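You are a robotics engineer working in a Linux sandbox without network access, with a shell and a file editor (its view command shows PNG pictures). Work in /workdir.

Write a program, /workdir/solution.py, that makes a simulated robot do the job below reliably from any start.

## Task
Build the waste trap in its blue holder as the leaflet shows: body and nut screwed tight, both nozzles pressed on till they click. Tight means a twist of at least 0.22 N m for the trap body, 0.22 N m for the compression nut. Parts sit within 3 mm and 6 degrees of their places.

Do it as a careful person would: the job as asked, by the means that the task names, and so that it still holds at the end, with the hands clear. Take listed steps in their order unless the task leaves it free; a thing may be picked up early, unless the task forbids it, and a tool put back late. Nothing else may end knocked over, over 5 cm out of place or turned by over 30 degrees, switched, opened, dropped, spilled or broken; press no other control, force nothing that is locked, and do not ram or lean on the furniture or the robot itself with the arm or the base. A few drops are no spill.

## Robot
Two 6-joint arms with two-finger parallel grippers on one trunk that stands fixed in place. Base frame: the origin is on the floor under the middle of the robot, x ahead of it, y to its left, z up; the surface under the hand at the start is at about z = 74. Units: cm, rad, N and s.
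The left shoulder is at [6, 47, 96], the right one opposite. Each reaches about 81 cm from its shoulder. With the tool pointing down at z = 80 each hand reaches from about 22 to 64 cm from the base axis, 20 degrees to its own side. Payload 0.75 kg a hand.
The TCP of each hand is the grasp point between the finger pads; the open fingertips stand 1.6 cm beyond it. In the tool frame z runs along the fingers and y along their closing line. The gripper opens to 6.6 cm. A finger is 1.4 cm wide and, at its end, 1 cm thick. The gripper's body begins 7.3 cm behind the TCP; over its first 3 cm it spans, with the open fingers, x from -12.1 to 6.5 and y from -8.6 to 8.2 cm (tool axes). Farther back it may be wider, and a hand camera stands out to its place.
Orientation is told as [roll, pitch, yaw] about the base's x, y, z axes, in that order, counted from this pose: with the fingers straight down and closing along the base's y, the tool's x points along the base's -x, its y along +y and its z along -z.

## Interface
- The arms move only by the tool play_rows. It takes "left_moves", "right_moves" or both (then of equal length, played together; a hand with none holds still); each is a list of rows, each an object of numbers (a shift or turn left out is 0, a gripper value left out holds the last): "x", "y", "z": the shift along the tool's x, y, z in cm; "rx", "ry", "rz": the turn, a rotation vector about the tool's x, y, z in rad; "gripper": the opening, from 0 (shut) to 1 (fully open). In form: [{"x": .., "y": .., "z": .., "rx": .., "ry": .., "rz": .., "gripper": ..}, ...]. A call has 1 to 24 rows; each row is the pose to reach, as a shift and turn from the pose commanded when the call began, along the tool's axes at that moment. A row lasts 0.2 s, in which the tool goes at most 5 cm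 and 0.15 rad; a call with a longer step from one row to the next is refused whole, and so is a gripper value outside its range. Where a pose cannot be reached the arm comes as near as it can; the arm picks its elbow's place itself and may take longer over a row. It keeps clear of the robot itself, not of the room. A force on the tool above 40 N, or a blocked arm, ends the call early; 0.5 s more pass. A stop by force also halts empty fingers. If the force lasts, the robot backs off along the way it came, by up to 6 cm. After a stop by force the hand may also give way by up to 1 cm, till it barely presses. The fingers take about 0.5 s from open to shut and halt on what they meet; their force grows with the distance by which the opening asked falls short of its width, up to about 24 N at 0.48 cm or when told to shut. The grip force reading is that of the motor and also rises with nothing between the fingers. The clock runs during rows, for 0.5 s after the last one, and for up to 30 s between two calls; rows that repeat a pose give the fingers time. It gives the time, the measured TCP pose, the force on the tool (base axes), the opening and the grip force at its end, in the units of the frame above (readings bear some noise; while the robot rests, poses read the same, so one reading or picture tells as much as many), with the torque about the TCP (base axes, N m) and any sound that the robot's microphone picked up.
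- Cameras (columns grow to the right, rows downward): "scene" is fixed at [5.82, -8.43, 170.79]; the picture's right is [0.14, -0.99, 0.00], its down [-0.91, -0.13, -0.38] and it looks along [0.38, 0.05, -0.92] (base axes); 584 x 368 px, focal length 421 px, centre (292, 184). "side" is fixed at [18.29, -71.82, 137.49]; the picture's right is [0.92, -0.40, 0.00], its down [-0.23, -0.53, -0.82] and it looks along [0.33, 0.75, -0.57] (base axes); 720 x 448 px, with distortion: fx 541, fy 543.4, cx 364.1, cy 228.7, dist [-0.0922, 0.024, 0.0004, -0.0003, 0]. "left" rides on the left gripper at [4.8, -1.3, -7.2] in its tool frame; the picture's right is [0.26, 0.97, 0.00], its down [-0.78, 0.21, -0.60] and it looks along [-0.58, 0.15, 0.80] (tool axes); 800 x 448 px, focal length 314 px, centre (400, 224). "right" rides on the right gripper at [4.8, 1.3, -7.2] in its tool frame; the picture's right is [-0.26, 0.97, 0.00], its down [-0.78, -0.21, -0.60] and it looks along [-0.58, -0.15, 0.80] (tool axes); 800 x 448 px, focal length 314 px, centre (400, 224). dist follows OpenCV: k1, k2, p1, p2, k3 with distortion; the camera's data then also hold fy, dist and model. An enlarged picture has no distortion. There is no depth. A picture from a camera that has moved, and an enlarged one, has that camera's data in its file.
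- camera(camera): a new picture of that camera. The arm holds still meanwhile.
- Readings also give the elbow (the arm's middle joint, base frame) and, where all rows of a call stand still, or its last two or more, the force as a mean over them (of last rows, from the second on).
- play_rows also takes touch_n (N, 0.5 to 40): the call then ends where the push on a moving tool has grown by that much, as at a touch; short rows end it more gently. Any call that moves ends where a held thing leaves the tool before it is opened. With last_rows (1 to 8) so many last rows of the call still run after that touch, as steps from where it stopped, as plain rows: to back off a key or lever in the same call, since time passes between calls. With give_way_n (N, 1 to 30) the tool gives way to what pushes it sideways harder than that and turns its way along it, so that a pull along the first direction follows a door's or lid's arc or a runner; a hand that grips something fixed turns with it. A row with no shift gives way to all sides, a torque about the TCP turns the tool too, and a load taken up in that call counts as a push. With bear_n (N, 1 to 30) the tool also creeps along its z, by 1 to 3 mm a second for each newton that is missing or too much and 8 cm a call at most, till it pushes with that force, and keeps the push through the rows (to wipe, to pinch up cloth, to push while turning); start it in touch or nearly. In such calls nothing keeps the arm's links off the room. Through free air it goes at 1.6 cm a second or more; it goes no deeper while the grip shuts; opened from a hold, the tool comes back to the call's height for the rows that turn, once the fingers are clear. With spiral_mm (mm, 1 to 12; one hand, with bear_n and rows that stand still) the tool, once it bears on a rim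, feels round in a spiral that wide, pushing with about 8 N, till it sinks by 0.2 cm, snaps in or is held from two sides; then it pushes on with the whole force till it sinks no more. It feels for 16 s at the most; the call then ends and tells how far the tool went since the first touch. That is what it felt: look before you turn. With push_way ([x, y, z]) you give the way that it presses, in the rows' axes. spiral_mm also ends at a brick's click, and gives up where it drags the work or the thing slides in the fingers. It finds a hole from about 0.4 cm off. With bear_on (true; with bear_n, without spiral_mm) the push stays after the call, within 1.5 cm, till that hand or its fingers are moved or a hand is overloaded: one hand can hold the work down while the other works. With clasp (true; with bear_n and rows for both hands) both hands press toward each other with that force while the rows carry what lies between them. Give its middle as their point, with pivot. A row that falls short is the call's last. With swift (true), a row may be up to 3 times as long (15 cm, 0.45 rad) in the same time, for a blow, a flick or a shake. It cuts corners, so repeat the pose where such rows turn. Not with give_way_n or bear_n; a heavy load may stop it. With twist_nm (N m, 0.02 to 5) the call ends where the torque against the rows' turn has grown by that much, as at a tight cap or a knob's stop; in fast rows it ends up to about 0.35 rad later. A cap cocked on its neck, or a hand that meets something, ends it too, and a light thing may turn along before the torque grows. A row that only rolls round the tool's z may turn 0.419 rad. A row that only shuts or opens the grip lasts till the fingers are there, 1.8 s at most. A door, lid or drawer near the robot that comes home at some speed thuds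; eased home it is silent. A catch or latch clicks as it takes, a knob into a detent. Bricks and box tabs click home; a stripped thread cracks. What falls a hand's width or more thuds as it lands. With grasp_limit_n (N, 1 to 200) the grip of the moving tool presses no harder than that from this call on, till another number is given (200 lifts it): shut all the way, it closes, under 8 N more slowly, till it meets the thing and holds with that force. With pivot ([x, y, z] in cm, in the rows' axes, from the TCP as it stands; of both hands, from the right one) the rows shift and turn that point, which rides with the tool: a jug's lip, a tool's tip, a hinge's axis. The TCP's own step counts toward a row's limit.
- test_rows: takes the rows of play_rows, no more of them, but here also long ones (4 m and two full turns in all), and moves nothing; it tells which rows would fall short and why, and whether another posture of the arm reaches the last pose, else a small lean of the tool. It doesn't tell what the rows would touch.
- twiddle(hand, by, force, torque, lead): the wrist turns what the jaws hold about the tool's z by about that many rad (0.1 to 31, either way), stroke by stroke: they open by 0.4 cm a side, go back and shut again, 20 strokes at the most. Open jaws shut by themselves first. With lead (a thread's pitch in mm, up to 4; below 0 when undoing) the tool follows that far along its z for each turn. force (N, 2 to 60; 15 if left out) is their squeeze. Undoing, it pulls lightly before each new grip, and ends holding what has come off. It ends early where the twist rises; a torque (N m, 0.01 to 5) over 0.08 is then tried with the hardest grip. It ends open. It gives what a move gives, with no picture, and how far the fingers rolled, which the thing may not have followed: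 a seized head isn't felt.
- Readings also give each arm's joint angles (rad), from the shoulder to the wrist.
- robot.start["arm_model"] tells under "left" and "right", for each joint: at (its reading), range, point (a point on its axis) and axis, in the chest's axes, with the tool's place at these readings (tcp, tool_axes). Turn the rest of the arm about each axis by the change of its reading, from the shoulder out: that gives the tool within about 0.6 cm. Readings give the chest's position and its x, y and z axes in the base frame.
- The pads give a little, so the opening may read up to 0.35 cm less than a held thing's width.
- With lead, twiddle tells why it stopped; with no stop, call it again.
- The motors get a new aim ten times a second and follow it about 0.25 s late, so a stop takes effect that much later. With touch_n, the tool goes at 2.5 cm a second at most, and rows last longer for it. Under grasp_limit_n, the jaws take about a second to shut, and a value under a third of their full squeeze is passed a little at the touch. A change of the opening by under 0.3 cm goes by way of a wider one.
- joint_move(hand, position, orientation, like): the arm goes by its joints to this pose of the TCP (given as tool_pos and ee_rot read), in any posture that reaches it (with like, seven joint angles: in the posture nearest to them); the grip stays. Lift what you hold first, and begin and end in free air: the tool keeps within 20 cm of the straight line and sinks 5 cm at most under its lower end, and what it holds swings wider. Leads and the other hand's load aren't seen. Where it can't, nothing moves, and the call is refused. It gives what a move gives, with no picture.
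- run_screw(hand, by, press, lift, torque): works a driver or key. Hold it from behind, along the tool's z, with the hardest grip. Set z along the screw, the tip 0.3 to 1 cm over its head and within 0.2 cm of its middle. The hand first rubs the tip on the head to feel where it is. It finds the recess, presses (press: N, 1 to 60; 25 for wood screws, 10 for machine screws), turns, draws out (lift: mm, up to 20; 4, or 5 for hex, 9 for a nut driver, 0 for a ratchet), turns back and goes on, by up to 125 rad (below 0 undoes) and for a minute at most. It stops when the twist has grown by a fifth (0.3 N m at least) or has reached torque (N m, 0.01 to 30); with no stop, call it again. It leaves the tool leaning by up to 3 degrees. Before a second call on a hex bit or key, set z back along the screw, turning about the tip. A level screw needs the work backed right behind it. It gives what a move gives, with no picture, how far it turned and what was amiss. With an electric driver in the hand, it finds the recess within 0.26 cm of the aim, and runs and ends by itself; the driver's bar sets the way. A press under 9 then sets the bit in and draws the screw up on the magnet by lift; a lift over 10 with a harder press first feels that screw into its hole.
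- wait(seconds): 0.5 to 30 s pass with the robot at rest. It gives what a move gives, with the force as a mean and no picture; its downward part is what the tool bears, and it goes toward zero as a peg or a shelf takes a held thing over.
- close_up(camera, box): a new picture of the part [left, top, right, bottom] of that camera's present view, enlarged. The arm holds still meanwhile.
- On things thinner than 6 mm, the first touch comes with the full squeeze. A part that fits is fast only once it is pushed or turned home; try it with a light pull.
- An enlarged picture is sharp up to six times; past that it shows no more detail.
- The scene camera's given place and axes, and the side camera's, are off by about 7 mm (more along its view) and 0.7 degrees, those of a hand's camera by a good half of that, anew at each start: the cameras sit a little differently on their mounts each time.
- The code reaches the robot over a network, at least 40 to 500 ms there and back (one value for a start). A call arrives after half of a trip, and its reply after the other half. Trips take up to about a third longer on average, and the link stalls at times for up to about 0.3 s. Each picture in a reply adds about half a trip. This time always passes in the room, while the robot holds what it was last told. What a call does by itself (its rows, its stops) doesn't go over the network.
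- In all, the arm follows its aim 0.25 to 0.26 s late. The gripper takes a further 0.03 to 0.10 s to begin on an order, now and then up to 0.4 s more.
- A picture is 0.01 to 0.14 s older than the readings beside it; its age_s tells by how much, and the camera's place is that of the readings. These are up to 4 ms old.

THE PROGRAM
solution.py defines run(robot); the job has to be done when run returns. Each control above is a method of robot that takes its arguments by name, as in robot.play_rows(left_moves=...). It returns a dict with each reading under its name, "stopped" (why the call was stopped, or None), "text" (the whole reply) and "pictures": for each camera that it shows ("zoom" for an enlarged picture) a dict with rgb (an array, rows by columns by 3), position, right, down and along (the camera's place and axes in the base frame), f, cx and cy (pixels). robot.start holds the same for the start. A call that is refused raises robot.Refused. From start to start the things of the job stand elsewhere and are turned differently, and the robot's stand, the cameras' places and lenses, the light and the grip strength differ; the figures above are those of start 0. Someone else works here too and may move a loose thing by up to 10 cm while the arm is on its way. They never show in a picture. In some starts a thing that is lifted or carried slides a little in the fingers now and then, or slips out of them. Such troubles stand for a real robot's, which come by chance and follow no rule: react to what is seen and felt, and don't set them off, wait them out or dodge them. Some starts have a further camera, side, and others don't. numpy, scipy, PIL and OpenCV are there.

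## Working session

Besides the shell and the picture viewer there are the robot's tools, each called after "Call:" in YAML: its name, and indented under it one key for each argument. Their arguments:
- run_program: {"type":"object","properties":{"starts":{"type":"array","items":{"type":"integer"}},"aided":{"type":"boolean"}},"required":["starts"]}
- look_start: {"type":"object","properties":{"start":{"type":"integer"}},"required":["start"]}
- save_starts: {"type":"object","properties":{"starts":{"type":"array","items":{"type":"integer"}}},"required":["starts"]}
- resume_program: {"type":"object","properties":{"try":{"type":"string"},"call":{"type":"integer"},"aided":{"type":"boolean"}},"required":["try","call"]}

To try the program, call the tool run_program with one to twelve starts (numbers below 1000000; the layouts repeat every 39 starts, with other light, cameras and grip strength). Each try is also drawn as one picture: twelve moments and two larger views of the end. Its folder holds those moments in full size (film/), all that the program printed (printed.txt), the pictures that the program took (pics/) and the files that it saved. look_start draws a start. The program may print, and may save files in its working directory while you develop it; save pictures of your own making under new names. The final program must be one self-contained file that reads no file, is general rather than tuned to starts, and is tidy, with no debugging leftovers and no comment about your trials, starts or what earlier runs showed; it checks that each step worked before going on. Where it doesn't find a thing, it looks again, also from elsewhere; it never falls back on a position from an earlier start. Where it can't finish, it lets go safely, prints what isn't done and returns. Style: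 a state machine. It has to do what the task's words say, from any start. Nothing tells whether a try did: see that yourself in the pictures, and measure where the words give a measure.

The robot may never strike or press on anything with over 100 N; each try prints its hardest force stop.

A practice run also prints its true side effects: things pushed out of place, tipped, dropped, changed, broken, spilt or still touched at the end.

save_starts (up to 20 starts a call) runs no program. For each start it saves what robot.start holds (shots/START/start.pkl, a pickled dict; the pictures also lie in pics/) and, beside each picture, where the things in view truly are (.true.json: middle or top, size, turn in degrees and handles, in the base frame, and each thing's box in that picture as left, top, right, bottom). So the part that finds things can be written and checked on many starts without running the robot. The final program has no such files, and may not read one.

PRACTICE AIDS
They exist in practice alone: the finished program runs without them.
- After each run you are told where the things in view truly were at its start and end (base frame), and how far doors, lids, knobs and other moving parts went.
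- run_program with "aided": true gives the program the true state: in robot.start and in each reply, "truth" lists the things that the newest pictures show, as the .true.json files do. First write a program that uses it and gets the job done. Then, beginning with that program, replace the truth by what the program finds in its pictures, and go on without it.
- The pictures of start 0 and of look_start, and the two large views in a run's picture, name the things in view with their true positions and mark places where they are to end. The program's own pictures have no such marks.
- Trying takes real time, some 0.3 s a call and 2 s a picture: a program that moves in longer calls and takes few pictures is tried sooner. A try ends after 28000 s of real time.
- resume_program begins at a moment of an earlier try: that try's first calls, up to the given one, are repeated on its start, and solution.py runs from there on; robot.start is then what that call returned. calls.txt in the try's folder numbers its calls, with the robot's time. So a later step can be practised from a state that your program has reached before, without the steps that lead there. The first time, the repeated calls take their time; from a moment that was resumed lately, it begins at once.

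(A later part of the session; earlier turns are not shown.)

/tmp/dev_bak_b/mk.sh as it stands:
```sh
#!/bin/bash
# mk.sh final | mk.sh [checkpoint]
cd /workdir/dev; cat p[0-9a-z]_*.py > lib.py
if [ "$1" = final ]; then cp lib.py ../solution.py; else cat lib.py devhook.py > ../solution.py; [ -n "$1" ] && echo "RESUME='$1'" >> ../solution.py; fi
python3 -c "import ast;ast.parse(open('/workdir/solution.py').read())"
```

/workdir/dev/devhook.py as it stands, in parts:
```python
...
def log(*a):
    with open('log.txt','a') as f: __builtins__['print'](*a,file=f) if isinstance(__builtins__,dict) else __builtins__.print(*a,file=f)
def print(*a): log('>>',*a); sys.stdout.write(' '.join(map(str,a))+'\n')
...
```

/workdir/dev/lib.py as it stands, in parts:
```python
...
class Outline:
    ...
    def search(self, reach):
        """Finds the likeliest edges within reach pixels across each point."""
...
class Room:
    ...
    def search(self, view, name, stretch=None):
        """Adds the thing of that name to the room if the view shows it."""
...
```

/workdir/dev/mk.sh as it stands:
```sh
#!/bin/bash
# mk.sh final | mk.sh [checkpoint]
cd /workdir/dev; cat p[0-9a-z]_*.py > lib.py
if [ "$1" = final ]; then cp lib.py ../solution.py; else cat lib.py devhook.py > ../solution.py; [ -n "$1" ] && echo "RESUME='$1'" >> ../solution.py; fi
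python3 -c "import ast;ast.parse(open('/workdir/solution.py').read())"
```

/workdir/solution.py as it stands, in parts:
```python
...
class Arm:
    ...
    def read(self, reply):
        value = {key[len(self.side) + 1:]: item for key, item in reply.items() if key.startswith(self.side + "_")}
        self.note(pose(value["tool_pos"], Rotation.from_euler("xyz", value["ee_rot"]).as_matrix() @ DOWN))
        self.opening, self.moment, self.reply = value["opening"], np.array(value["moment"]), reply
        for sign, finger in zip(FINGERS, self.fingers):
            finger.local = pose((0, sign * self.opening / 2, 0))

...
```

```bash
cd /workdir/dev; grep -n -B14 -A12 "has left the fingers" ../runs/037_start68/log.txt | cut -c1-200 | tail -62; grep -n -B8 -A25 "has left the fingers" ../runs/037_start34/log.txt | cut -c1-220
```

```text
31-  seated True bottom [ 0.04 -0.06  1.13] lean 0.1 yaw 0 (seat 1.2)
32-  . truth bottom [ 0.5 -0.1] 75.2 t0 y151;
33-choose [44] t=106 catcher
34-  plan left score -0.45 pitch 11 detour False from [51.04 28.06 76.45] lean 0 catcher to [46.06  1.04 77.23] lean 0 cpu 0.9
35-fetch [44] t=106 catcher
36-  . look 46 l [0.1  0.06 0.08] [-0.2  0.1  0. ] 
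37-  . pin catcher 0.48
38-  . look 48 l [0.02 0.   0.02] [-0.   0.   0.1] 
39-  . pin catcher 0.47
40-  . grip 1.18 of 1.3 [ 0.04 -0.11  4.72]
41-  . look 55 l [0.01 0.01 0.02] [-0.1  0.  -0. ] 
42-  . pin catcher 0.43
43-hover [55] t=129 catcher
44-   ! [56] stopped in row 17 (left hand): the held thing left the tool | 
45:>> Setback: the catcher has left the fingers
46-recover [56] t=134 catcher
47-search [59] t=139 catcher
48-  search catcher: [46.31  2.1  79.78] lean 27
49-  ? truly [([46.3, 1.6, 82.1], 24)]
50-choose [67] t=144 catcher
51-  . look 69 l [-0.1  -0.07  0.05] [ 0.2 -0.1 -0.1] catcher[-0.1   0.   -0.07] [-2.8 -0.1  0. ]
52-  ? pin catcher 0.20 -> 0.46 moved [-0.59 -0.39  2.28] lean 24->24
53-  ? sight True [([45.8, 1.6, 82.1], 24)]
54-  ? truly [([46.3, 1.6, 82.1], 24)]
55-  plan left score -0.84 pitch 11 detour False from [45.81  1.57 82.06] lean 24 catcher to [46.07  1.06 77.22] lean 0 cpu 3.8
56-fetch [69] t=156 catcher
57-  . look 71 l [ 0.05 -0.09  0.03] [-0.   0.2 -0.1] 
--
461-  seated True pipe [ 0.05 -0.01  3.99] lean 0.2 yaw 90 (seat 4.0)
462-  . truth bottom [ 0.5 -0.1] 75.2 t0 y150; catcher [ 0.6 -0.2] 77.3 t0 y79; seal [ 0.5 -0.1] 79.2 t0 y-89; cone [ 0.5 -0.1] 87.1 t0 y158; pipe [ 0.5 -0.1] 83.7 t0 y90; valve [ 0.4 -4.9] 91.7 t0 y-
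463-choose [601] t=1391 washer
464-  plan left score -0.80 pitch 20 detour False from [52.22 21.79 74.58] lean 0 washer to [46.    0.96 94.68] lean 0 cpu 0.7
465-fetch [601] t=1391 washer
466-  . look 603 l [ 0.03 -0.    0.08] [0.  0.2 0. ] washer[-0.03 -0.15  0.01] [ 0.  -0.6 -0. ]
467-  . pin washer 0.74
468-  . look 605 l [ 0.03 -0.03  0.02] [0.  0.  0.1] 
469-  . pin washer 0.69
470-  . grip 3.89 of 3.98 [-0.01 -0.02  1.46]
471-  . look 611 l [-0.   -0.   -0.01] [ 0.   0.1 -0. ] washer[ 0.04 -0.02  0.21] [0.2 0.3 0. ]
472-  ? pin washer 0.24 -> 0.61 moved [-0.1  -0.08  0.09] lean 0->8
473-hover [611] t=1413 washer
474-   ! [612] stopped in row 14 (left hand): the held thing left the tool | heard: thud
475:>> Setback: the washer has left the fingers
476-recover [612] t=1418 washer
477-search [615] t=1423 washer
478-  search washer: [49.45  9.24 75.66] lean 64
479-  ? truly [([45.6, 3.3, 95.3], 70)]
480-choose [623] t=1428 washer
481-  . look 625 l [ 0.06 -0.01  0.05] [ 0.1  0.  -0. ] 
482-  ? pin washer 0.00
483-  ? sight False []
484-  ? truly [([45.6, 3.3, 95.3], 70)]
485-choose [625] t=1439 washer
486-search [625] t=1439 washer
487-  search washer: [49.45  9.24 75.66] lean 64
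279-  . pin pipe 0.69
280-  . look 407 l [ 0.01 -0.02 -0.01] [ 0. -0.  0.] 
281-  . pin pipe 0.63
282-  . grip 4.06 of 4.2 [-0.04 -0.07 10.81]
283-  . look 411 l [-0.01 -0.01 -0.  ] [0.1 0.  0. ] 
284-  . pin pipe 0.57
285-hover [411] t=981 pipe
286-   ! [412] stopped in row 15 (left hand): the held thing left the tool | heard: thud
287:>> Setback: the pipe has left the fingers
288-recover [412] t=986 pipe
289-search [415] t=992 pipe
290-  search pipe: [49.88 29.9  78.64] lean 111
291-  ? truly [([49.4, 30.2, 75.9], 87)]
292-choose [423] t=997 pipe
293-  . look 425 l [-0.   -0.01 -0.02] [ 0. -0.  0.] pipe[ 0.39 -0.   -0.05] [ 1.1 -1.3 -1.8]
294-  ? pin pipe 0.18 -> 0.61 moved [ 0.06 -0.31 -5.02] lean 112->88
295-  ? sight True [([50.1, 30.0, 76.0], 88)]
296-  ? truly [([49.4, 30.2, 75.9], 87)]
297-  plan left score -2.42 pitch 99 detour True from [50.14 30.04 75.97] lean 88 pipe to [42.89 11.15 76.1 ] lean 90 cpu 8.5
298-fetch [425] t=1010 pipe
299-  . look 427 l [-0.05 -0.06  0.  ] [-0. -0. -0.] washer[-0.1   0.11 -0.  ] [-0. -0.  0.] pipe[-0.11 -0.06  0.08] [-0.   0.2  0.1]
300-  . pin pipe 0.58
301-  . look 429 l [ 0.03  0.02 -0.  ] [-0.  0.  0.] 
302-  . pin pipe 0.56
303-  . grip 3.12 of 3.2 [-0.    0.31  1.88]
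304-  . look 434 l [-0.01  0.    0.  ] [ 0. -0. -0.] pipe[0.03 0.11 0.07] [ 3.  -0.3  0.2]
305-  ? pin pipe 0.42 -> 0.54 moved [0.01 0.01 0.02] lean 91->92
306-set_down [434] t=1036 pipe
307-  . look 436 l [-0.    0.01  0.01] [-0.  0. -0.] 
308-  . pin pipe 0.52
309-  . touch [-10.37  -4.19  -3.9 ] lean 90.4 yaw -173 F [-2.  2.  5.] op 3.07
310-  . look 443 l [-0.01 -0.03 -0.08] [ 0. -0.  0.] pipe[ 0.41 -0.32 -0.19] [-2.2  0.3 -6.1]
311-  . pin pipe 0.60
312-  ? sight True [([41.8, 16.7, 76.0], 88)]
```

```bash
cd /workdir/dev; bash mk.sh final; awk 'length>120{print FILENAME": "FNR}' ../solution.py; python3 -m pyflakes ../solution.py 2>&1 | head; python3 -c "import ast;ast.parse(open('/workdir/solution.py').read())"; wc ../solution.py; mkdir -p bak/i; cp p*_*.py ../solution.py bak/i/
```

```text
python3.13: No module named pyflakes
  2181  13385 108820 ../solution.py
```

Call:
run_program:
  starts: [37,38,312,313,314,315,316,317,318,319,320,321]

```text
start 37: the program ran to its end; ended at 1260 s after 498 calls; force stops 0; side effects: none; picture: runs/039_start37/film.png
truly, at the start (base frame, cm): trap bottom middle [45.3, 5.6, 76.8], turned -79.0 degrees; crumb catcher middle [57.7, 18.8, 76.5], turned -72.0 degrees; large seal middle [59.7, 8.4, 75.8], turned -90.0 degrees; cone washer middle [38.3, -19.9, 74.4], turned -86.0 degrees; inlet pipe middle [53.0, -13.5, 79.7], turned 89.0 degrees; check valve middle [29.2, -34.8, 75.4], turned -35.0 degrees; check valve middle [32.3, -25.3, 75.4], turned 39.0 degrees; inlet washer middle [56.2, -34.7, 74.6], turned 56.0 degrees; trap body middle [37.8, 16.7, 77.9], turned 168.0 degrees; compression nut middle [33.0, -4.9, 75.1], turned -78.0 degrees; hose nozzle middle [47.6, -28.2, 76.2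], turned -77.0 degrees; hose nozzle middle [39.0, -34.5, 76.2], turned -143.0 degrees; cloth rail middle [39.9, -47.7, 74.7], turned -90.0 degrees; caddy frame middle [55.5, -51.0, 77.0], turned -93.0 degrees; white jet middle [33.7, 24.4, 74.6], turned -90.0 degrees; hub nut middle [40.0, 25.0, 74.9], turned -90.0 degrees
truly, at the end (base frame, cm): trap bottom middle [41.5, -9.0, 78.0], turned -90.0 degrees; crumb catcher middle [41.5, -8.9, 79.8], turned -101.0 degrees; large seal middle [41.5, -9.0, 79.5], turned -119.0 degrees; cone washer middle [41.5, -9.0, 87.6], turned -89.0 degrees; inlet pipe middle [41.5, -9.0, 89.5], turned 89.0 degrees; check valve middle [41.4, -13.7, 93.1], turned 59.0 degrees; check valve middle [41.5, -4.2, 93.1], turned 99.0 degrees; inlet washer middle [41.5, -8.9, 95.1], turned 84.0 degrees; trap body middle [41.6, -10.5, 83.6], turned -87.0 degrees; compression nut middle [41.5, -9.0, 87.3], turned -26.0 degrees; hose nozzle middle [41.4, -13.7, 94.5], turned -52.0 degrees; hose nozzle middle [41.5, -4.2, 94.6], turned -98.0 degrees; orange jet middle [33.7, 38.5, 74.8], turned -90.0 degrees; orange jet middle [33.7, 33.8, 74.8], turned -90.0 degrees; drain valve middle [40.0, 37.0, 75.1], turned -90.0 degrees; white jet middle [33.7, 29.1, 74.6], turned -90.0 degrees
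Setback: the fingers don't get round the bottom
The trap is built.

start 38: the program ran to its end; ended at 1175 s after 527 calls; force stops 0; side effects: none; picture: runs/039_start38/film.png
truly, at the start (base frame, cm): trap bottom middle [35.2, -12.0, 76.8], turned -114.0 degrees; crumb catcher middle [36.9, 26.5, 76.5], turned 87.0 degrees; large seal middle [57.1, 18.9, 75.8], turned -90.0 degrees; cone washer middle [33.8, 11.6, 74.4], turned 167.0 degrees; inlet pipe middle [53.7, -19.5, 76.2], turned 161.0 degrees; check valve middle [43.7, -10.4, 75.4], turned 85.0 degrees; check valve middle [40.1, -24.5, 75.4], turned -71.0 degrees; inlet washer middle [50.6, -17.6, 74.6], turned -167.0 degrees; trap body middle [45.8, 26.1, 77.9], turned -147.0 degrees; compression nut middle [30.8, -3.6, 75.1], turned 175.0 degrees; hose nozzle middle [32.1, 5.2, 76.2], turned 2.0 degrees; hose nozzle middle [49.2, -9.0, 76.2], turned 68.0 degrees; cloth rail middle [39.9, -37.7, 74.7], turned -90.0 degrees; caddy frame middle [55.5, -41.0, 77.0], turned -93.0 degrees; parts board middle [57.1, 3.9, 75.5], turned -90.0 degrees; white jet middle [33.7, 34.4, 74.6], turned -90.0 degrees
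truly, at the end (base frame, cm): trap bottom middle [41.5, 1.0, 78.0], turned -90.0 degrees; crumb catcher middle [41.4, 1.1, 79.8], turned 58.0 degrees; large seal middle [41.5, 1.0, 79.5], turned -104.0 degrees; cone washer middle [41.5, 1.0, 87.6], turned 153.0 degrees; inlet pipe middle [41.5, 1.0, 89.5], turned -90.0 degrees; check valve middle [41.6, -3.7, 93.1], turned 102.0 degrees; check valve middle [41.5, 5.8, 93.1], turned 42.0 degrees; inlet washer middle [41.5, 1.0, 95.1], turned -154.0 degrees; trap body middle [41.5, -0.5, 83.6], turned -89.0 degrees; compression nut middle [41.5, 1.0, 87.3], turned -26.0 degrees; hose nozzle middle [41.5, 5.8, 94.5], turned 16.0 degrees; hose nozzle middle [41.5, -3.7, 94.5], turned 35.0 degrees; orange jet middle [33.7, 43.8, 74.8], turned -90.0 degrees; orange jet middle [33.7, 48.5, 74.8], turned -90.0 degrees; white jet middle [33.7, 39.1, 74.6], turned -90.0 degrees; white jet middle [33.7, 34.4, 74.6], turned -90.0 degrees
Setback: the pipe has left the fingers
The trap is built.

start 312: the program ran to its end; ended at 1313 s after 489 calls; force stops 0; side effects: none; picture: runs/039_start312/film.png
truly, at the start (base frame, cm): trap bottom middle [49.5, -4.0, 76.8], turned -172.0 degrees; crumb catcher middle [35.6, 22.6, 76.5], turned 2.0 degrees; large seal middle [58.5, 11.0, 75.8], turned -90.0 degrees; cone washer middle [62.0, 19.9, 74.4], turned 166.0 degrees; inlet pipe middle [49.1, -19.0, 75.9], turned 82.0 degrees; check valve middle [50.7, -10.4, 75.4], turned 53.0 degrees; check valve middle [38.7, -14.2, 74.8], turned -107.0 degrees; inlet washer middle [43.8, -27.9, 74.6], turned -88.0 degrees; trap body middle [38.4, 12.8, 77.9], turned 165.0 degrees; compression nut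 middle [33.2, 2.5, 75.1], turned -124.0 degrees; hose nozzle middle [47.5, 5.7, 76.2], turned 93.0 degrees; hose nozzle middle [36.1, -16.6, 76.2], turned 133.0 degrees; white jet middle [33.7, 29.4, 74.6], turned -90.0 degrees; hub nut middle [40.0, 30.0, 74.9], turned -90.0 degrees; white jet middle [33.7, 34.1, 74.6], turned -90.0 degrees; bearing washer middle [48.0, 30.8, 75.7], turned -90.0 degrees
truly, at the end (base frame, cm): trap bottom middle [41.5, -4.0, 78.0], turned -150.0 degrees; crumb catcher middle [41.5, -4.1, 79.8], turned -14.0 degrees; large seal middle [41.6, -4.0, 79.5], turned -106.0 degrees; cone washer middle [41.6, -4.0, 87.5], turned 135.0 degrees; inlet pipe middle [41.6, -3.9, 89.5], turned -90.0 degrees; check valve middle [41.5, 0.9, 93.1], turned 13.0 degrees; check valve middle [41.6, -8.7, 93.1], turned -88.0 degrees; inlet washer middle [41.5, -4.0, 95.1], turned -74.0 degrees; trap body middle [41.5, -5.5, 83.6], turned -90.0 degrees; compression nut middle [41.5, -4.0, 87.3], turned -130.0 degrees; hose nozzle middle [41.5, -8.7, 94.6], turned 156.0 degrees; hose nozzle middle [41.5, 0.8, 94.6], turned 134.0 degrees; orange jet middle [33.7, 43.5, 74.8], turned -90.0 degrees; orange jet middle [33.7, 38.8, 74.8], turned -90.0 degrees; white jet middle [33.7, 34.1, 74.6], turned -90.0 degrees; drain valve middle [40.0, 42.0, 75.1], turned -90.0 degrees
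The trap is built.

start 313: the program ran to its end; ended at 1042 s after 508 calls; force stops 0; side effects: none; picture: runs/039_start313/film.png
truly, at the start (base frame, cm): trap bottom middle [33.1, 22.4, 76.8], turned 54.0 degrees; crumb catcher middle [35.5, 13.6, 76.5], turned 151.0 degrees; large seal middle [53.8, 20.0, 75.8], turned -92.0 degrees; cone washer middle [57.6, 7.1, 75.1], turned -74.0 degrees; inlet pipe middle [56.3, -8.3, 80.5], turned 102.0 degrees; check valve middle [62.0, -19.5, 75.4], turned -99.0 degrees; check valve middle [45.0, -9.6, 75.4], turned -78.0 degrees; inlet washer middle [42.4, 15.0, 74.6], turned -69.0 degrees; trap body middle [28.6, 4.0, 77.9], turned 42.0 degrees; compression nut middle [36.7, -17.3, 75.1], turned 74.0 degrees; hose nozzle middle [55.1, -20.7, 76.2], turned 85.0 degrees; hose nozzle middle [32.2, -24.5, 76.2], turned -152.0 degrees; cloth rail middle [34.9, -37.7, 74.7], turned -90.0 degrees; hub nut middle [35.0, 35.0, 74.9], turned -90.0 degrees; white jet middle [28.7, 34.4, 74.6], turned -90.0 degrees; parts board middle [53.4, 5.0, 75.5], turned -92.0 degrees
truly, at the end (base frame, cm): trap bottom middle [36.5, 1.0, 78.0], turned 29.0 degrees; crumb catcher middle [36.4, 1.1, 79.8], turned 131.0 degrees; large seal middle [36.5, 1.0, 79.5], turned -140.0 degrees; cone washer middle [36.5, 1.0, 87.6], turned -82.0 degrees; inlet pipe middle [36.5, 1.0, 89.5], turned 90.0 degrees; check valve middle [36.5, 5.7, 93.1], turned -62.0 degrees; check valve middle [36.5, -3.8, 93.1], turned -107.0 degrees; inlet washer middle [36.5, 1.0, 95.1], turned -70.0 degrees; trap body middle [36.4, -0.6, 83.6], turned -92.0 degrees; compression nut middle [36.5, 1.0, 87.3], turned -101.0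 degrees; hose nozzle middle [36.4, 5.7, 94.6], turned 122.0 degrees; hose nozzle middle [36.5, -3.8, 94.5], turned -143.0 degrees; orange jet middle [28.7, 43.8, 74.8], turned -90.0 degrees; orange jet middle [28.7, 48.5, 74.8], turned -90.0 degrees; white jet middle [28.7, 39.1, 74.6], turned -90.0 degrees; drain valve middle [35.0, 47.0, 75.1], turned -90.0 degrees
Setback: the cone isn't home yet
The trap is built.

start 314: the program ran to its end; ended at 1206 s after 522 calls; force stops 0; side effects: none; picture: runs/039_start314/film.png
truly, at the start (base frame, cm): trap bottom middle [34.1, 14.0, 76.8], turned 10.0 degrees; crumb catcher middle [44.2, 15.7, 76.5], turned -27.0 degrees; large seal middle [58.5, 6.0, 75.8], turned -90.0 degrees; cone washer middle [50.8, -5.8, 74.4], turned 82.0 degrees; inlet pipe middle [48.1, -16.1, 79.7], turned 170.0 degrees; check valve middle [33.3, -8.1, 75.4], turned 124.0 degrees; check valve middle [33.1, -0.5, 75.4], turned 132.0 degrees; inlet washer middle [36.2, -22.1, 74.6], turned 16.0 degrees; trap body middle [46.0, 6.8, 77.9], turned -19.0 degrees; compression nut middle [53.4, -34.0, 75.1], turned 16.0 degrees; hose nozzle middle [35.2, 4.9, 76.2], turned -33.0 degrees; hose nozzle middle [40.4, -33.4, 76.2], turned 91.0 degrees; white jet middle [33.7, 24.4, 74.6], turned -90.0 degrees; hub nut middle [40.0, 25.0, 74.9], turned -90.0 degrees; bearing washer middle [48.0, 25.8, 75.7], turned -90.0 degrees; white jet middle [33.7, 29.1, 74.6], turned -90.0 degrees
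truly, at the end (base frame, cm): trap bottom middle [41.5, -8.9, 78.0], turned -90.0 degrees; crumb catcher middle [41.5, -9.0, 79.8], turned -11.0 degrees; large seal middle [41.5, -9.0, 79.5], turned -120.0 degrees; cone washer middle [41.6, -9.0, 87.6], turned -145.0 degrees; inlet pipe middle [41.6, -8.9, 89.5], turned 90.0 degrees; check valve middle [41.6, -13.7, 93.1], turned -130.0 degrees; check valve middle [41.6, -4.1, 93.1], turned 151.0 degrees; inlet washer middle [41.6, -8.9, 95.1], turned 46.0 degrees; trap body middle [41.5, -10.5, 83.6], turned -89.0 degrees; compression nut middle [41.5, -8.9, 87.3], turned 70.0 degrees; hose nozzle middle [41.6, -13.7, 94.6], turned 79.0 degrees; hose nozzle middle [41.5, -4.2, 94.5], turned 134.0 degrees; orange jet middle [33.7, 38.5, 74.8], turned -90.0 degrees; orange jet middle [33.7, 33.8, 74.8], turned -90.0 degrees; drain valve middle [40.0, 37.0, 75.1], turned -90.0 degrees; white jet middle [33.7, 29.1, 74.6], turned -90.0 degrees
The trap is built.

start 315: the program ran to its end; ended at 1048 s after 458 calls; force stops 0; side effects: none; picture: runs/039_start315/film.png
truly, at the start (base frame, cm): trap bottom middle [33.7, -4.9, 76.8], turned -118.0 degrees; crumb catcher middle [46.5, 5.5, 76.5], turned 73.0 degrees; large seal middle [58.5, 6.0, 75.8], turned -90.0 degrees; cone washer middle [65.0, -11.6, 74.4], turned -104.0 degrees; inlet pipe middle [60.2, -27.2, 80.5], turned 32.0 degrees; check valve middle [52.5, 4.0, 75.4], turned -174.0 degrees; check valve middle [49.7, -9.4, 75.4], turned 55.0 degrees; inlet washer middle [33.7, 3.8, 74.6], turned 84.0 degrees; trap body middle [35.6, 12.1, 77.9], turned -160.0 degrees; compression nut middle [34.1, -23.3, 75.1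], turned -146.0 degrees; hose nozzle middle [46.6, -31.0, 76.2], turned 16.0 degrees; hose nozzle middle [43.2, -22.4, 76.2], turned -22.0 degrees; white jet middle [33.7, 24.4, 74.6], turned -90.0 degrees; hub nut middle [40.0, 25.0, 74.9], turned -90.0 degrees; white jet middle [33.7, 29.1, 74.6], turned -90.0 degrees; bearing washer middle [48.0, 25.8, 75.7], turned -90.0 degrees
truly, at the end (base frame, cm): trap bottom middle [41.5, -9.0, 78.0], turned -150.0 degrees; crumb catcher middle [41.5, -9.0, 79.8], turned 57.0 degrees; large seal middle [41.5, -8.9, 79.5], turned -122.0 degrees; cone washer middle [41.5, -9.0, 87.5], turned -29.0 degrees; inlet pipe middle [41.5, -9.0, 89.5], turned 90.0 degrees; check valve middle [41.5, -4.2, 93.1], turned 163.0 degrees; check valve middle [41.5, -13.8, 93.1], turned -10.0 degrees; inlet washer middle [41.5, -8.9, 95.1], turned 33.0 degrees; trap body middle [41.4, -10.5, 83.6], turned -93.0 degrees; compression nut middle [41.5, -9.0, 87.3], turned 50.0 degrees; hose nozzle middle [41.5, -4.3, 94.6], turned 47.0 degrees; hose nozzle middle [41.5, -13.7, 94.5], turned -38.0 degrees; orange jet middle [33.7, 38.5, 74.8], turned -90.0 degrees; orange jet middle [33.7, 33.8, 74.8], turned -90.0 degrees; drain valve middle [40.0, 37.0, 75.1], turned -90.0 degrees; white jet middle [33.7, 29.1, 74.6], turned -90.0 degrees
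Setback: the cone doesn't go in
The trap is built.

start 316: the program ran to its end; ended at 1141 s after 445 calls; force stops 0; side effects: none; picture: runs/039_start316/film.png
truly, at the start (base frame, cm): trap bottom middle [28.7, 22.4, 76.8], turned -89.0 degrees; crumb catcher middle [31.7, -9.1, 76.5], turned 65.0 degrees; large seal middle [53.5, 16.0, 75.8], turned -90.0 degrees; cone washer middle [56.5, 2.6, 75.2], turned -55.0 degrees; inlet pipe middle [56.3, -13.3, 80.5], turned -70.0 degrees; check valve middle [39.4, -7.9, 75.4], turned 115.0 degrees; check valve middle [33.6, -16.6, 75.4], turned -157.0 degrees; inlet washer middle [50.2, 27.8, 74.6], turned 133.0 degrees; trap body middle [40.3, 21.3, 77.9], turned -133.0 degrees; compression nut middle [44.7, 7.6, 75.1], turned -54.0 degrees; hose nozzle middle [28.1, 9.7, 76.2], turned -40.0 degrees; hose nozzle middle [30.8, -24.0, 76.2], turned -4.0 degrees; hub nut middle [35.0, 35.0, 74.9], turned -90.0 degrees; bearing washer middle [43.0, 35.8, 75.7], turned -90.0 degrees; white jet middle [28.7, 34.4, 74.6], turned -90.0 degrees; parts board middle [53.5, 1.0, 75.5], turned -90.0 degrees
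truly, at the end (base frame, cm): trap bottom middle [36.5, 1.0, 78.0], turned -30.0 degrees; crumb catcher middle [36.5, 1.0, 79.8], turned 63.0 degrees; large seal middle [36.5, 1.0, 79.5], turned -121.0 degrees; cone washer middle [36.5, 1.1, 87.6], turned -69.0 degrees; inlet pipe middle [36.5, 1.1, 89.5], turned -90.0 degrees; check valve middle [36.5, -3.6, 93.1], turned 94.0 degrees; check valve middle [36.5, 5.9, 93.1], turned 173.0 degrees; inlet washer middle [36.5, 1.1, 95.1], turned 75.0 degrees; trap body middle [36.5, -0.5, 83.6], turned -90.0 degrees; compression nut middle [36.5, 1.1, 87.3], turned 133.0 degrees; hose nozzle middle [36.4, -3.6, 94.6], turned 7.0 degrees; hose nozzle middle [36.4, 5.8, 94.6], turned -49.0 degrees; orange jet middle [28.7, 43.8, 74.8], turned -90.0 degrees; orange jet middle [28.7, 48.5, 74.8], turned -90.0 degrees; white jet middle [28.7, 39.1, 74.6], turned -90.0 degrees; drain valve middle [35.0, 47.0, 75.1], turned -90.0 degrees
The trap is built.

start 317: the program ran to its end; ended at 1219 s after 521 calls; force stops 0; side effects: none; picture: runs/039_start317/film.png
truly, at the start (base frame, cm): trap bottom middle [37.9, 14.0, 76.8], turned -82.0 degrees; crumb catcher middle [45.0, 4.1, 76.5], turned 100.0 degrees; large seal middle [52.8, 13.4, 75.8], turned -90.0 degrees; cone washer middle [59.8, -7.7, 74.4], turned -97.0 degrees; inlet pipe middle [52.8, -14.1, 80.5], turned -90.0 degrees; check valve middle [44.7, -6.5, 75.4], turned -83.0 degrees; check valve middle [30.9, -22.3, 75.4], turned 28.0 degrees; inlet washer middle [41.7, -17.5, 74.6], turned -83.0 degrees; trap body middle [45.2, 25.4, 77.9], turned -129.0 degrees; compression nut middle [33.0, -15.4, 75.1], turned 43.0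 degrees; hose nozzle middle [54.2, -25.2, 76.2], turned 160.0 degrees; hose nozzle middle [27.7, -4.5, 76.2], turned 23.0 degrees; caddy frame middle [50.5, -41.0, 77.0], turned -93.0 degrees; cloth rail middle [34.9, -37.7, 74.7], turned -90.0 degrees; parts board middle [52.8, -1.6, 75.5], turned -90.0 degrees; hub nut middle [35.0, 35.0, 74.9], turned -90.0 degrees
truly, at the end (base frame, cm): trap bottom middle [36.5, 1.0, 78.0], turned -91.0 degrees; crumb catcher middle [36.6, 1.1, 79.8], turned 89.0 degrees; large seal middle [36.6, 1.0, 79.5], turned -114.0 degrees; cone washer middle [36.5, 1.0, 87.5], turned -57.0 degrees; inlet pipe middle [36.5, 1.1, 89.5], turned -88.0 degrees; check valve middle [36.6, -3.7, 93.1], turned -107.0 degrees; check valve middle [36.4, 5.9, 93.1], turned -12.0 degrees; inlet washer middle [36.5, 1.1, 95.1], turned -68.0 degrees; trap body middle [36.4, -0.5, 83.6], turned -95.0 degrees; compression nut middle [36.5, 1.0, 87.3], turned -58.0 degrees; hose nozzle middle [36.6, -3.7, 94.6], turned -170.0 degrees; hose nozzle middle [36.4, 5.8, 94.5], turned 150.0 degrees; orange jet middle [28.7, 43.8, 74.8], turned -90.0 degrees; orange jet middle [28.7, 48.5, 74.8], turned -90.0 degrees; white jet middle [28.7, 39.1, 74.6], turned -90.0 degrees; drain valve middle [35.0, 47.0, 75.1], turned -90.0 degrees
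The trap is built.

start 318: the program ran to its end; ended at 1003 s after 481 calls; force stops 0; side effects: none; picture: runs/039_start318/film.png
truly, at the start (base frame, cm): trap bottom middle [33.0, -7.6, 76.8], turned -95.0 degrees; crumb catcher middle [55.5, 31.4, 76.5], turned 87.0 degrees; large seal middle [59.2, 23.3, 75.8], turned -93.0 degrees; cone washer middle [63.3, 15.8, 75.0], turned -104.0 degrees; inlet pipe middle [60.6, -1.9, 80.5], turned -146.0 degrees; check valve middle [39.1, -6.1, 75.4], turned -152.0 degrees; check valve middle [56.5, -16.3, 75.4], turned -9.0 degrees; inlet washer middle [45.7, 18.4, 74.6], turned -102.0 degrees; trap body middle [35.9, 19.8, 77.9], turned 22.0 degrees; compression nut middle [47.8, -9.2, 75.1], turned -149.0 degrees; hose nozzle middle [40.5, -17.1, 76.2], turned -161.0 degrees; hose nozzle middle [31.5, 7.3, 76.2], turned 176.0 degrees; cloth rail middle [39.9, -32.7, 74.7], turned -90.0 degrees; parts board middle [58.5, 8.3, 75.5], turned -93.0 degrees; white jet middle [33.7, 39.4, 74.6], turned -90.0 degrees; hub nut middle [40.0, 40.0, 74.9], turned -90.0 degrees
truly, at the end (base frame, cm): trap bottom middle [41.5, 6.0, 78.0], turned -90.0 degrees; crumb catcher middle [41.5, 6.0, 79.8], turned 57.0 degrees; large seal middle [41.5, 6.1, 79.5], turned -122.0 degrees; cone washer middle [41.5, 6.0, 87.6], turned -111.0 degrees; inlet pipe middle [41.5, 6.1, 89.5], turned -89.0 degrees; check valve middle [41.5, 10.9, 93.1], turned 165.0 degrees; check valve middle [41.6, 1.3, 93.1], turned 4.0 degrees; inlet washer middle [41.6, 6.1, 95.1], turned -118.0 degrees; trap body middle [41.5, 4.5, 83.6], turned -90.0 degrees; compression nut middle [41.5, 6.0, 87.3], turned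 41.0 degrees; hose nozzle middle [41.6, 1.3, 94.5], turned -116.0 degrees; hose nozzle middle [41.4, 10.9, 94.5], turned -168.0 degrees; white jet middle [33.7, 44.1, 74.6], turned -90.0 degrees; orange jet middle [33.7, 48.8, 74.8], turned -90.0 degrees; white jet middle [33.7, 39.4, 74.6], turned -90.0 degrees; pump cover middle [40.0, 46.3, 74.8], turned -90.0 degrees
The trap is built.

start 319: the program ran to its end; ended at 1201 s after 473 calls; force stops 0; side effects: none; picture: runs/039_start319/film.png
truly, at the start (base frame, cm): trap bottom middle [42.5, 33.9, 76.8], turned -157.0 degrees; crumb catcher middle [50.8, 35.2, 76.5], turned -143.0 degrees; large seal middle [63.7, 32.2, 75.8], turned -86.0 degrees; cone washer middle [61.9, 16.9, 75.2], turned 36.0 degrees; inlet pipe middle [58.2, -6.3, 79.7], turned -176.0 degrees; check valve middle [36.0, -15.1, 75.4], turned -123.0 degrees; check valve middle [41.5, -15.4, 75.4], turned -3.0 degrees; inlet washer middle [54.4, 1.2, 74.6], turned -172.0 degrees; trap body middle [53.8, 22.4, 77.9], turned -99.0 degrees; compression nut middle [41.3, -3.0, 75.1], turned 15.0 degrees; hose nozzle middle [52.7, -13.9, 76.2], turned 159.0 degrees; hose nozzle middle [35.4, 17.9, 76.2], turned -129.0 degrees; white jet middle [38.7, 44.4, 74.6], turned -90.0 degrees; hub nut middle [45.0, 45.0, 74.9], turned -90.0 degrees; bearing washer middle [53.0, 45.8, 75.7], turned -90.0 degrees; white jet middle [38.7, 49.1, 74.6], turned -90.0 degrees
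truly, at the end (base frame, cm): trap bottom middle [46.5, 11.0, 78.0], turned 150.0 degrees; crumb catcher middle [46.4, 11.0, 79.8], turned -174.0 degrees; large seal middle [46.5, 11.0, 79.5], turned -117.0 degrees; cone washer middle [46.5, 11.1, 87.6], turned 22.0 degrees; inlet pipe middle [46.5, 11.1, 89.5], turned -91.0 degrees; check valve middle [46.6, 15.9, 93.1], turned -104.0 degrees; check valve middle [46.4, 6.3, 93.1], turned 127.0 degrees; inlet washer middle [46.5, 11.1, 95.1], turned -173.0 degrees; trap body middle [46.5, 9.5, 83.6], turned -89.0 degrees; compression nut middle [46.5, 11.0, 87.3], turned -143.0 degrees; hose nozzle middle [46.4, 6.3, 94.5], turned -101.0 degrees; hose nozzle middle [46.6, 15.8, 94.6], turned -102.0 degrees; white jet middle [38.7, 44.4, 74.6], turned -90.0 degrees; white jet middle [38.7, 49.1, 74.6], turned -90.0 degrees; orange jet middle [38.7, 53.8, 74.8], turned -90.0 degrees; orange jet middle [38.7, 58.5, 74.8], turned -90.0 degrees
The trap is built.

start 320: the program ran to its end; ended at 1102 s after 513 calls; force stops 0; side effects: none; picture: runs/039_start320/film.png
truly, at the start (base frame, cm): trap bottom middle [48.0, 10.8, 76.8], turned -110.0 degrees; crumb catcher middle [33.2, 23.4, 76.5], turned 121.0 degrees; large seal middle [59.1, 10.0, 75.8], turned -91.0 degrees; cone washer middle [49.5, 2.5, 74.4], turned -41.0 degrees; inlet pipe middle [58.5, -10.2, 80.5], turned -106.0 degrees; check valve middle [34.2, -15.3, 75.4], turned 84.0 degrees; check valve middle [33.7, -0.8, 75.4], turned -140.0 degrees; inlet washer middle [46.0, -16.5, 74.6], turned 78.0 degrees; trap body middle [43.9, 21.2, 77.9], turned -113.0 degrees; compression nut middle [35.1, 7.3, 75.1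], turned -92.0 degrees; hose nozzle middle [31.7, -10.2, 76.2], turned -103.0 degrees; hose nozzle middle [45.0, -29.4, 76.2], turned 143.0 degrees; hub nut middle [40.0, 30.0, 74.9], turned -90.0 degrees; white jet middle [33.7, 29.4, 74.6], turned -90.0 degrees; bearing washer middle [48.0, 30.8, 75.7], turned -90.0 degrees; white jet middle [33.7, 34.1, 74.6], turned -90.0 degrees
truly, at the end (base frame, cm): trap bottom middle [41.5, -4.0, 78.0], turned -150.0 degrees; crumb catcher middle [41.6, -4.0, 79.8], turned 120.0 degrees; large seal middle [41.5, -4.0, 79.5], turned -121.0 degrees; cone washer middle [41.5, -3.9, 87.6], turned -16.0 degrees; inlet pipe middle [41.5, -4.0, 89.5], turned -91.0 degrees; check valve middle [41.6, 0.8, 93.1], turned 136.0 degrees; check valve middle [41.5, -8.8, 93.1], turned -139.0 degrees; inlet washer middle [41.5, -3.9, 95.1], turned 33.0 degrees; trap body middle [41.6, -5.5, 83.6], turned -89.0 degrees; compression nut middle [41.5, -4.0, 87.3], turned 53.0 degrees; hose nozzle middle [41.5, -8.8, 94.5], turned -17.0 degrees; hose nozzle middle [41.6, 0.8, 94.6], turned -158.0 degrees; orange jet middle [33.7, 43.5, 74.8], turned -90.0 degrees; orange jet middle [33.7, 38.8, 74.8], turned -90.0 degrees; white jet middle [33.7, 34.1, 74.6], turned -90.0 degrees; drain valve middle [40.0, 42.0, 75.1], turned -90.0 degrees
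The trap is built.

start 321: the program ran to its end; ended at 1181 s after 510 calls; force stops 0; side effects: none; picture: runs/039_start321/film.png
truly, at the start (base frame, cm): trap bottom middle [36.2, 21.3, 76.8], turned -161.0 degrees; crumb catcher middle [49.0, 34.2, 76.5], turned 162.0 degrees; large seal middle [56.7, 21.6, 75.8], turned -87.0 degrees; cone washer middle [42.5, -6.3, 74.4], turned 16.0 degrees; inlet pipe middle [55.1, -11.0, 80.5], turned -161.0 degrees; check valve middle [33.3, -11.9, 75.4], turned 131.0 degrees; check valve middle [38.5, -13.4, 75.4], turned -99.0 degrees; inlet washer middle [52.9, 4.2, 75.0], turned -33.0 degrees; trap body middle [45.8, 23.9, 77.9], turned -72.0 degrees; compression nut middle [32.3, 9.3, 75.1], turned 178.0 degrees; hose nozzle middle [65.4, 15.2, 76.2], turned -171.0 degrees; hose nozzle middle [33.9, -3.8, 76.2], turned 112.0 degrees; white jet middle [33.7, 39.4, 74.6], turned -90.0 degrees; hub nut middle [40.0, 40.0, 74.9], turned -90.0 degrees; bearing washer middle [48.0, 40.8, 75.7], turned -90.0 degrees; parts board middle [57.4, 6.6, 75.5], turned -87.0 degrees
truly, at the end (base frame, cm): trap bottom middle [41.5, 6.0, 78.0], turned -150.0 degrees; crumb catcher middle [41.6, 6.0, 79.8], turned 135.0 degrees; large seal middle [41.6, 6.0, 79.5], turned -135.0 degrees; cone washer middle [41.6, 6.1, 87.6], turned 128.0 degrees; inlet pipe middle [41.6, 6.1, 89.5], turned -90.0 degrees; check valve middle [41.5, 10.9, 93.1], turned 146.0 degrees; check valve middle [41.6, 1.3, 93.1], turned -89.0 degrees; inlet washer middle [41.6, 6.1, 95.1], turned -15.0 degrees; trap body middle [41.5, 4.5, 83.6], turned -90.0 degrees; compression nut middle [41.5, 6.0, 87.3], turned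 -24.0 degrees; hose nozzle middle [41.5, 1.4, 94.6], turned 159.0 degrees; hose nozzle middle [41.5, 10.9, 94.5], turned 174.0 degrees; white jet middle [33.7, 39.4, 74.6], turned -90.0 degrees; pump cover middle [40.0, 46.3, 74.8], turned -90.0 degrees; hub nut middle [40.0, 40.0, 74.9], turned -90.0 degrees; drip dish middle [38.5, -55.5, 75.8], turned -90.0 degrees
Setback: the cone isn't home yet
The trap is built.
```

```bash
cd /workdir; python3 - <<'E'
import re,glob
for f in sorted(glob.glob('runs/03[3-8]_start*/log.txt')+glob.glob('runs/02[6-9]_start*/log.txt')):
    L=open(f).read().split('\n'); out=[]; st=None; wob=0
    for i,l in enumerate(L):
        m=re.match(r'(\w+) \[\d+\] t=\d+ (\w+)',l)
        if m: st=m.groups()
        if st==('insert','body') and l.startswith('  . touch'): out.append('t'+re.search(r'yaw (-?\d+)',l)[1])
        m=re.match(r'  seated (\w+) (body|nut) .*yaw (-?\d+)',l)
        if m and L[i+1].startswith('  . truth'):
            b=re.search(r'body \[[^\]]*\] [\d.]+ t\d+ y(-?\d+)',L[i+1]); bo=re.search(r'bottom \[[^\]]*\] [\d.]+ t\d+ y(-?\d+)',L[i+1])
            if b and bo: out.append(f"{m[2]}:{m[3] if m[2]=='body' else ''}/{b[1]}({(int(bo[1])+60)%60-30:+d})")
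    if len(out)>3: print(f.split('/')[1],' '.join(out))
E
```

```text
026_start118 t97 t97 t97 t97 body:97/97(+0) body:-89/-89(+0) nut:/-88(+1) nut:/-93(-2)
026_start121 t97 t97 t97 t97 body:97/97(+0) body:-95/-94(-2) nut:/-93(-1) nut:/-96(-2)
026_start123 t98 t98 t97 body:97/97(+0) body:-92/-92(-2) nut:/-90(+0) nut:/-94(-2)
026_start124 t97 t97 t97 t98 body:98/98(+1) body:-96/-95(-2) nut:/-94(-1) nut:/-97(-2)
026_start126 t97 t97 body:97/97(+0) body:-90/-90(+0) nut:/-89(+0) nut:/-94(-2)
026_start127 t97 t97 body:97/97(+0) body:-92/-92(-2) nut:/-91(-1) nut:/-94(-2)
026_start128 t97 t96 body:96/97(+0) body:-93/-92(-2) nut:/-90(+0) nut:/-94(-2)
026_start131 t96 t96 body:98/98(+1) body:-92/-91(+0) nut:/-90(+0) nut:/-95(-2)
026_start136 t98 t98 t98 t98 t98 body:98/97(-2) body:-90/-90(-1) nut:/-89(+0) nut:/-94(-2)
026_start137 t97 t97 t98 body:98/98(-1) body:-88/-88(+0) nut:/-88(+0) nut:/-91(-2)
026_start138 t97 t97 t97 body:97/97(+0) body:-91/-91(+0) nut:/-90(+0) nut:/-94(-2)
028_start195 t99 t99 body:99/99(+0) body:-88/-88(+0) nut:/-88(+0) nut:/-92(-2)
028_start200 t99 t100 body:100/99(+0) body:-87/-88(+0) nut:/-88(+0) nut:/-91(-2)
028_start203 t100 t100 t100 body:101/100(-2) body:-89/-89(-2) nut:/-88(-1) nut:/-91(-2)
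028_start206 t98 t98 body:98/99(+0) body:-89/-88(+0) nut:/-88(+0) nut:/-92(-2)
028_start207 t99 t99 body:99/99(+0) body:-91/-90(-2) nut:/-89(-2) nut:/-92(-2)
028_start209 t98 t98 t98 body:99/100(+0) body:-91/-90(-2) nut:/-89(-1) nut:/-91(-2)
028_start210 t100 t100 t100 body:99/99(+0) body:-89/-90(-2) nut:/-87(+0) nut:/-91(-2)
028_start211 t99 t99 t99 body:99/99(+0) body:-90/-90(-2) nut:/-87(+0) nut:/-91(-2)
028_start213 t99 t99 body:100/100(+0) body:-89/-89(-2) nut:/-87(+0) nut:/-91(-2)
028_start215 t99 t99 t99 body:99/99(-1) body:-89/-90(-2) nut:/-87(+0) nut:/-92(-2)
028_start217 t100 t100 body:100/99(+0) body:-90/-90(-2) nut:/-88(+0) nut:/-92(-2)
028_start218 t99 t99 t99 body:99/100(+0) body:-91/-90(-2) nut:/-88(+0) nut:/-91(-2)
034_start274 t99 t99 body:99/99(+0) body:-90/-90(-2) nut:/-89(-1) nut:/-92(-2)
034_start275 t99 t99 t99 body:99/99(+0) body:-88/-88(-1) nut:/-87(+0) nut:/-91(-2)
034_start276 t98 t98 t98 t98 body:99/99(+0) body:-91/-90(-2) nut:/-89(-1) nut:/-92(-2)
034_start277 t99 t98 t99 body:99/99(+0) body:-91/-90(-2) nut:/-89(-1) nut:/-92(-2)
034_start279 t100 t99 t99 body:100/99(+0) body:-89/-90(-2) nut:/-88(-1) nut:/-92(-2)
034_start280 t99 t99 body:99/99(+0) body:-90/-90(-2) nut:/-88(+0) nut:/-92(-2)
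034_start282 t99 t99 t99 body:99/99(+0) body:-90/-90(-2) nut:/-88(+0) nut:/-92(-2)
034_start283 t100 t99 t99 t99 t100 body:98/97(+2) body:-93/-93(-1) nut:/-92(+0) nut:/-96(-2)
034_start286 t99 t99 body:99/99(+0) body:-89/-89(-1) nut:/-88(+0) nut:/-91(-2)
034_start290 t98 t98 body:98/99(+0) body:-93/-92(-2) nut:/-92(-2) nut:/-93(-2)
034_start292 t100 t100 t100 t100 t100 body:100/100(-1) body:-87/-88(-2)
034_start294 t99 t99 t99 body:99/99(+0) body:-90/-90(-2) nut:/-88(+0) nut:/-92(-2)
037_start107 t99 t99 t99 body:100/99(-2) body:-86/-86(-2) nut:/-86(-1) nut:/-88(-2)
037_start108 t99 t99 body:99/99(+0) body:-90/-90(-2) nut:/-88(+0) nut:/-90(-1)
037_start112 t98 t98 body:98/99(+0) body:-20/-19(+0) nut:/-19(+0) nut:/-84(-1)
037_start16 t99 t99 t99 body:99/99(+0) body:-90/-90(-2) nut:/-88(+0) nut:/-91(-2)
037_start19 t99 t99 t99 t99 body:99/99(+0) body:-90/-89(-2) nut:/-87(+0) nut:/-92(-2)
037_start27 t98 t98 t99 body:98/99(+0) body:-91/-90(-2) nut:/-89(-1) nut:/-93(-2)
037_start29 t99 t100 t100 t99 t100 body:99/99(+0) body:-91/-92(-2) nut:/-91(-1) nut:/-94(-1)
037_start30 t99 t99 t99 body:99/99(+0) body:-90/-90(-2) nut:/-88(+0) nut:/-91(-2)
037_start34 t98 t98 t99 t99 t99 body:99/99(+0) body:-21/-20(+0) body:-89/-88(-1) nut:/-87(+0) nut:/-90(-2)
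037_start68 t99 t99 t99 t100 body:99/99(+0) body:-89/-89(-2) nut:/-88(-1) nut:/-91(-2)
037_start69 t99 t99 t99 body:99/99(+0) body:103/105(+1) nut:/104(+0) nut:/-71(-1) nut:/-93(-2)
037_start73 t99 t99 t99 body:99/99(+0) body:-88/-88(-2) nut:/-85(+1) nut:/-91(-2)
038_start112 t99 t98 t98 body:98/99(+0) body:-89/-88(-1) nut:/-87(+0) nut:/-90(-1)
038_start147 t99 t100 t99 t99 body:99/99(+0) body:-89/-89(-2) nut:/-89(-1) nut:/-91(-1)
038_start151 t99 t99 t99 t99 t99 t99 body:99/99(+0) body:-88/-88(-1) nut:/-88(+0) nut:/-91(-2)
038_start69 t99 t99 t99 body:99/99(+0) body:-90/-89(-1) nut:/-88(+0) nut:/-89(+1)
```

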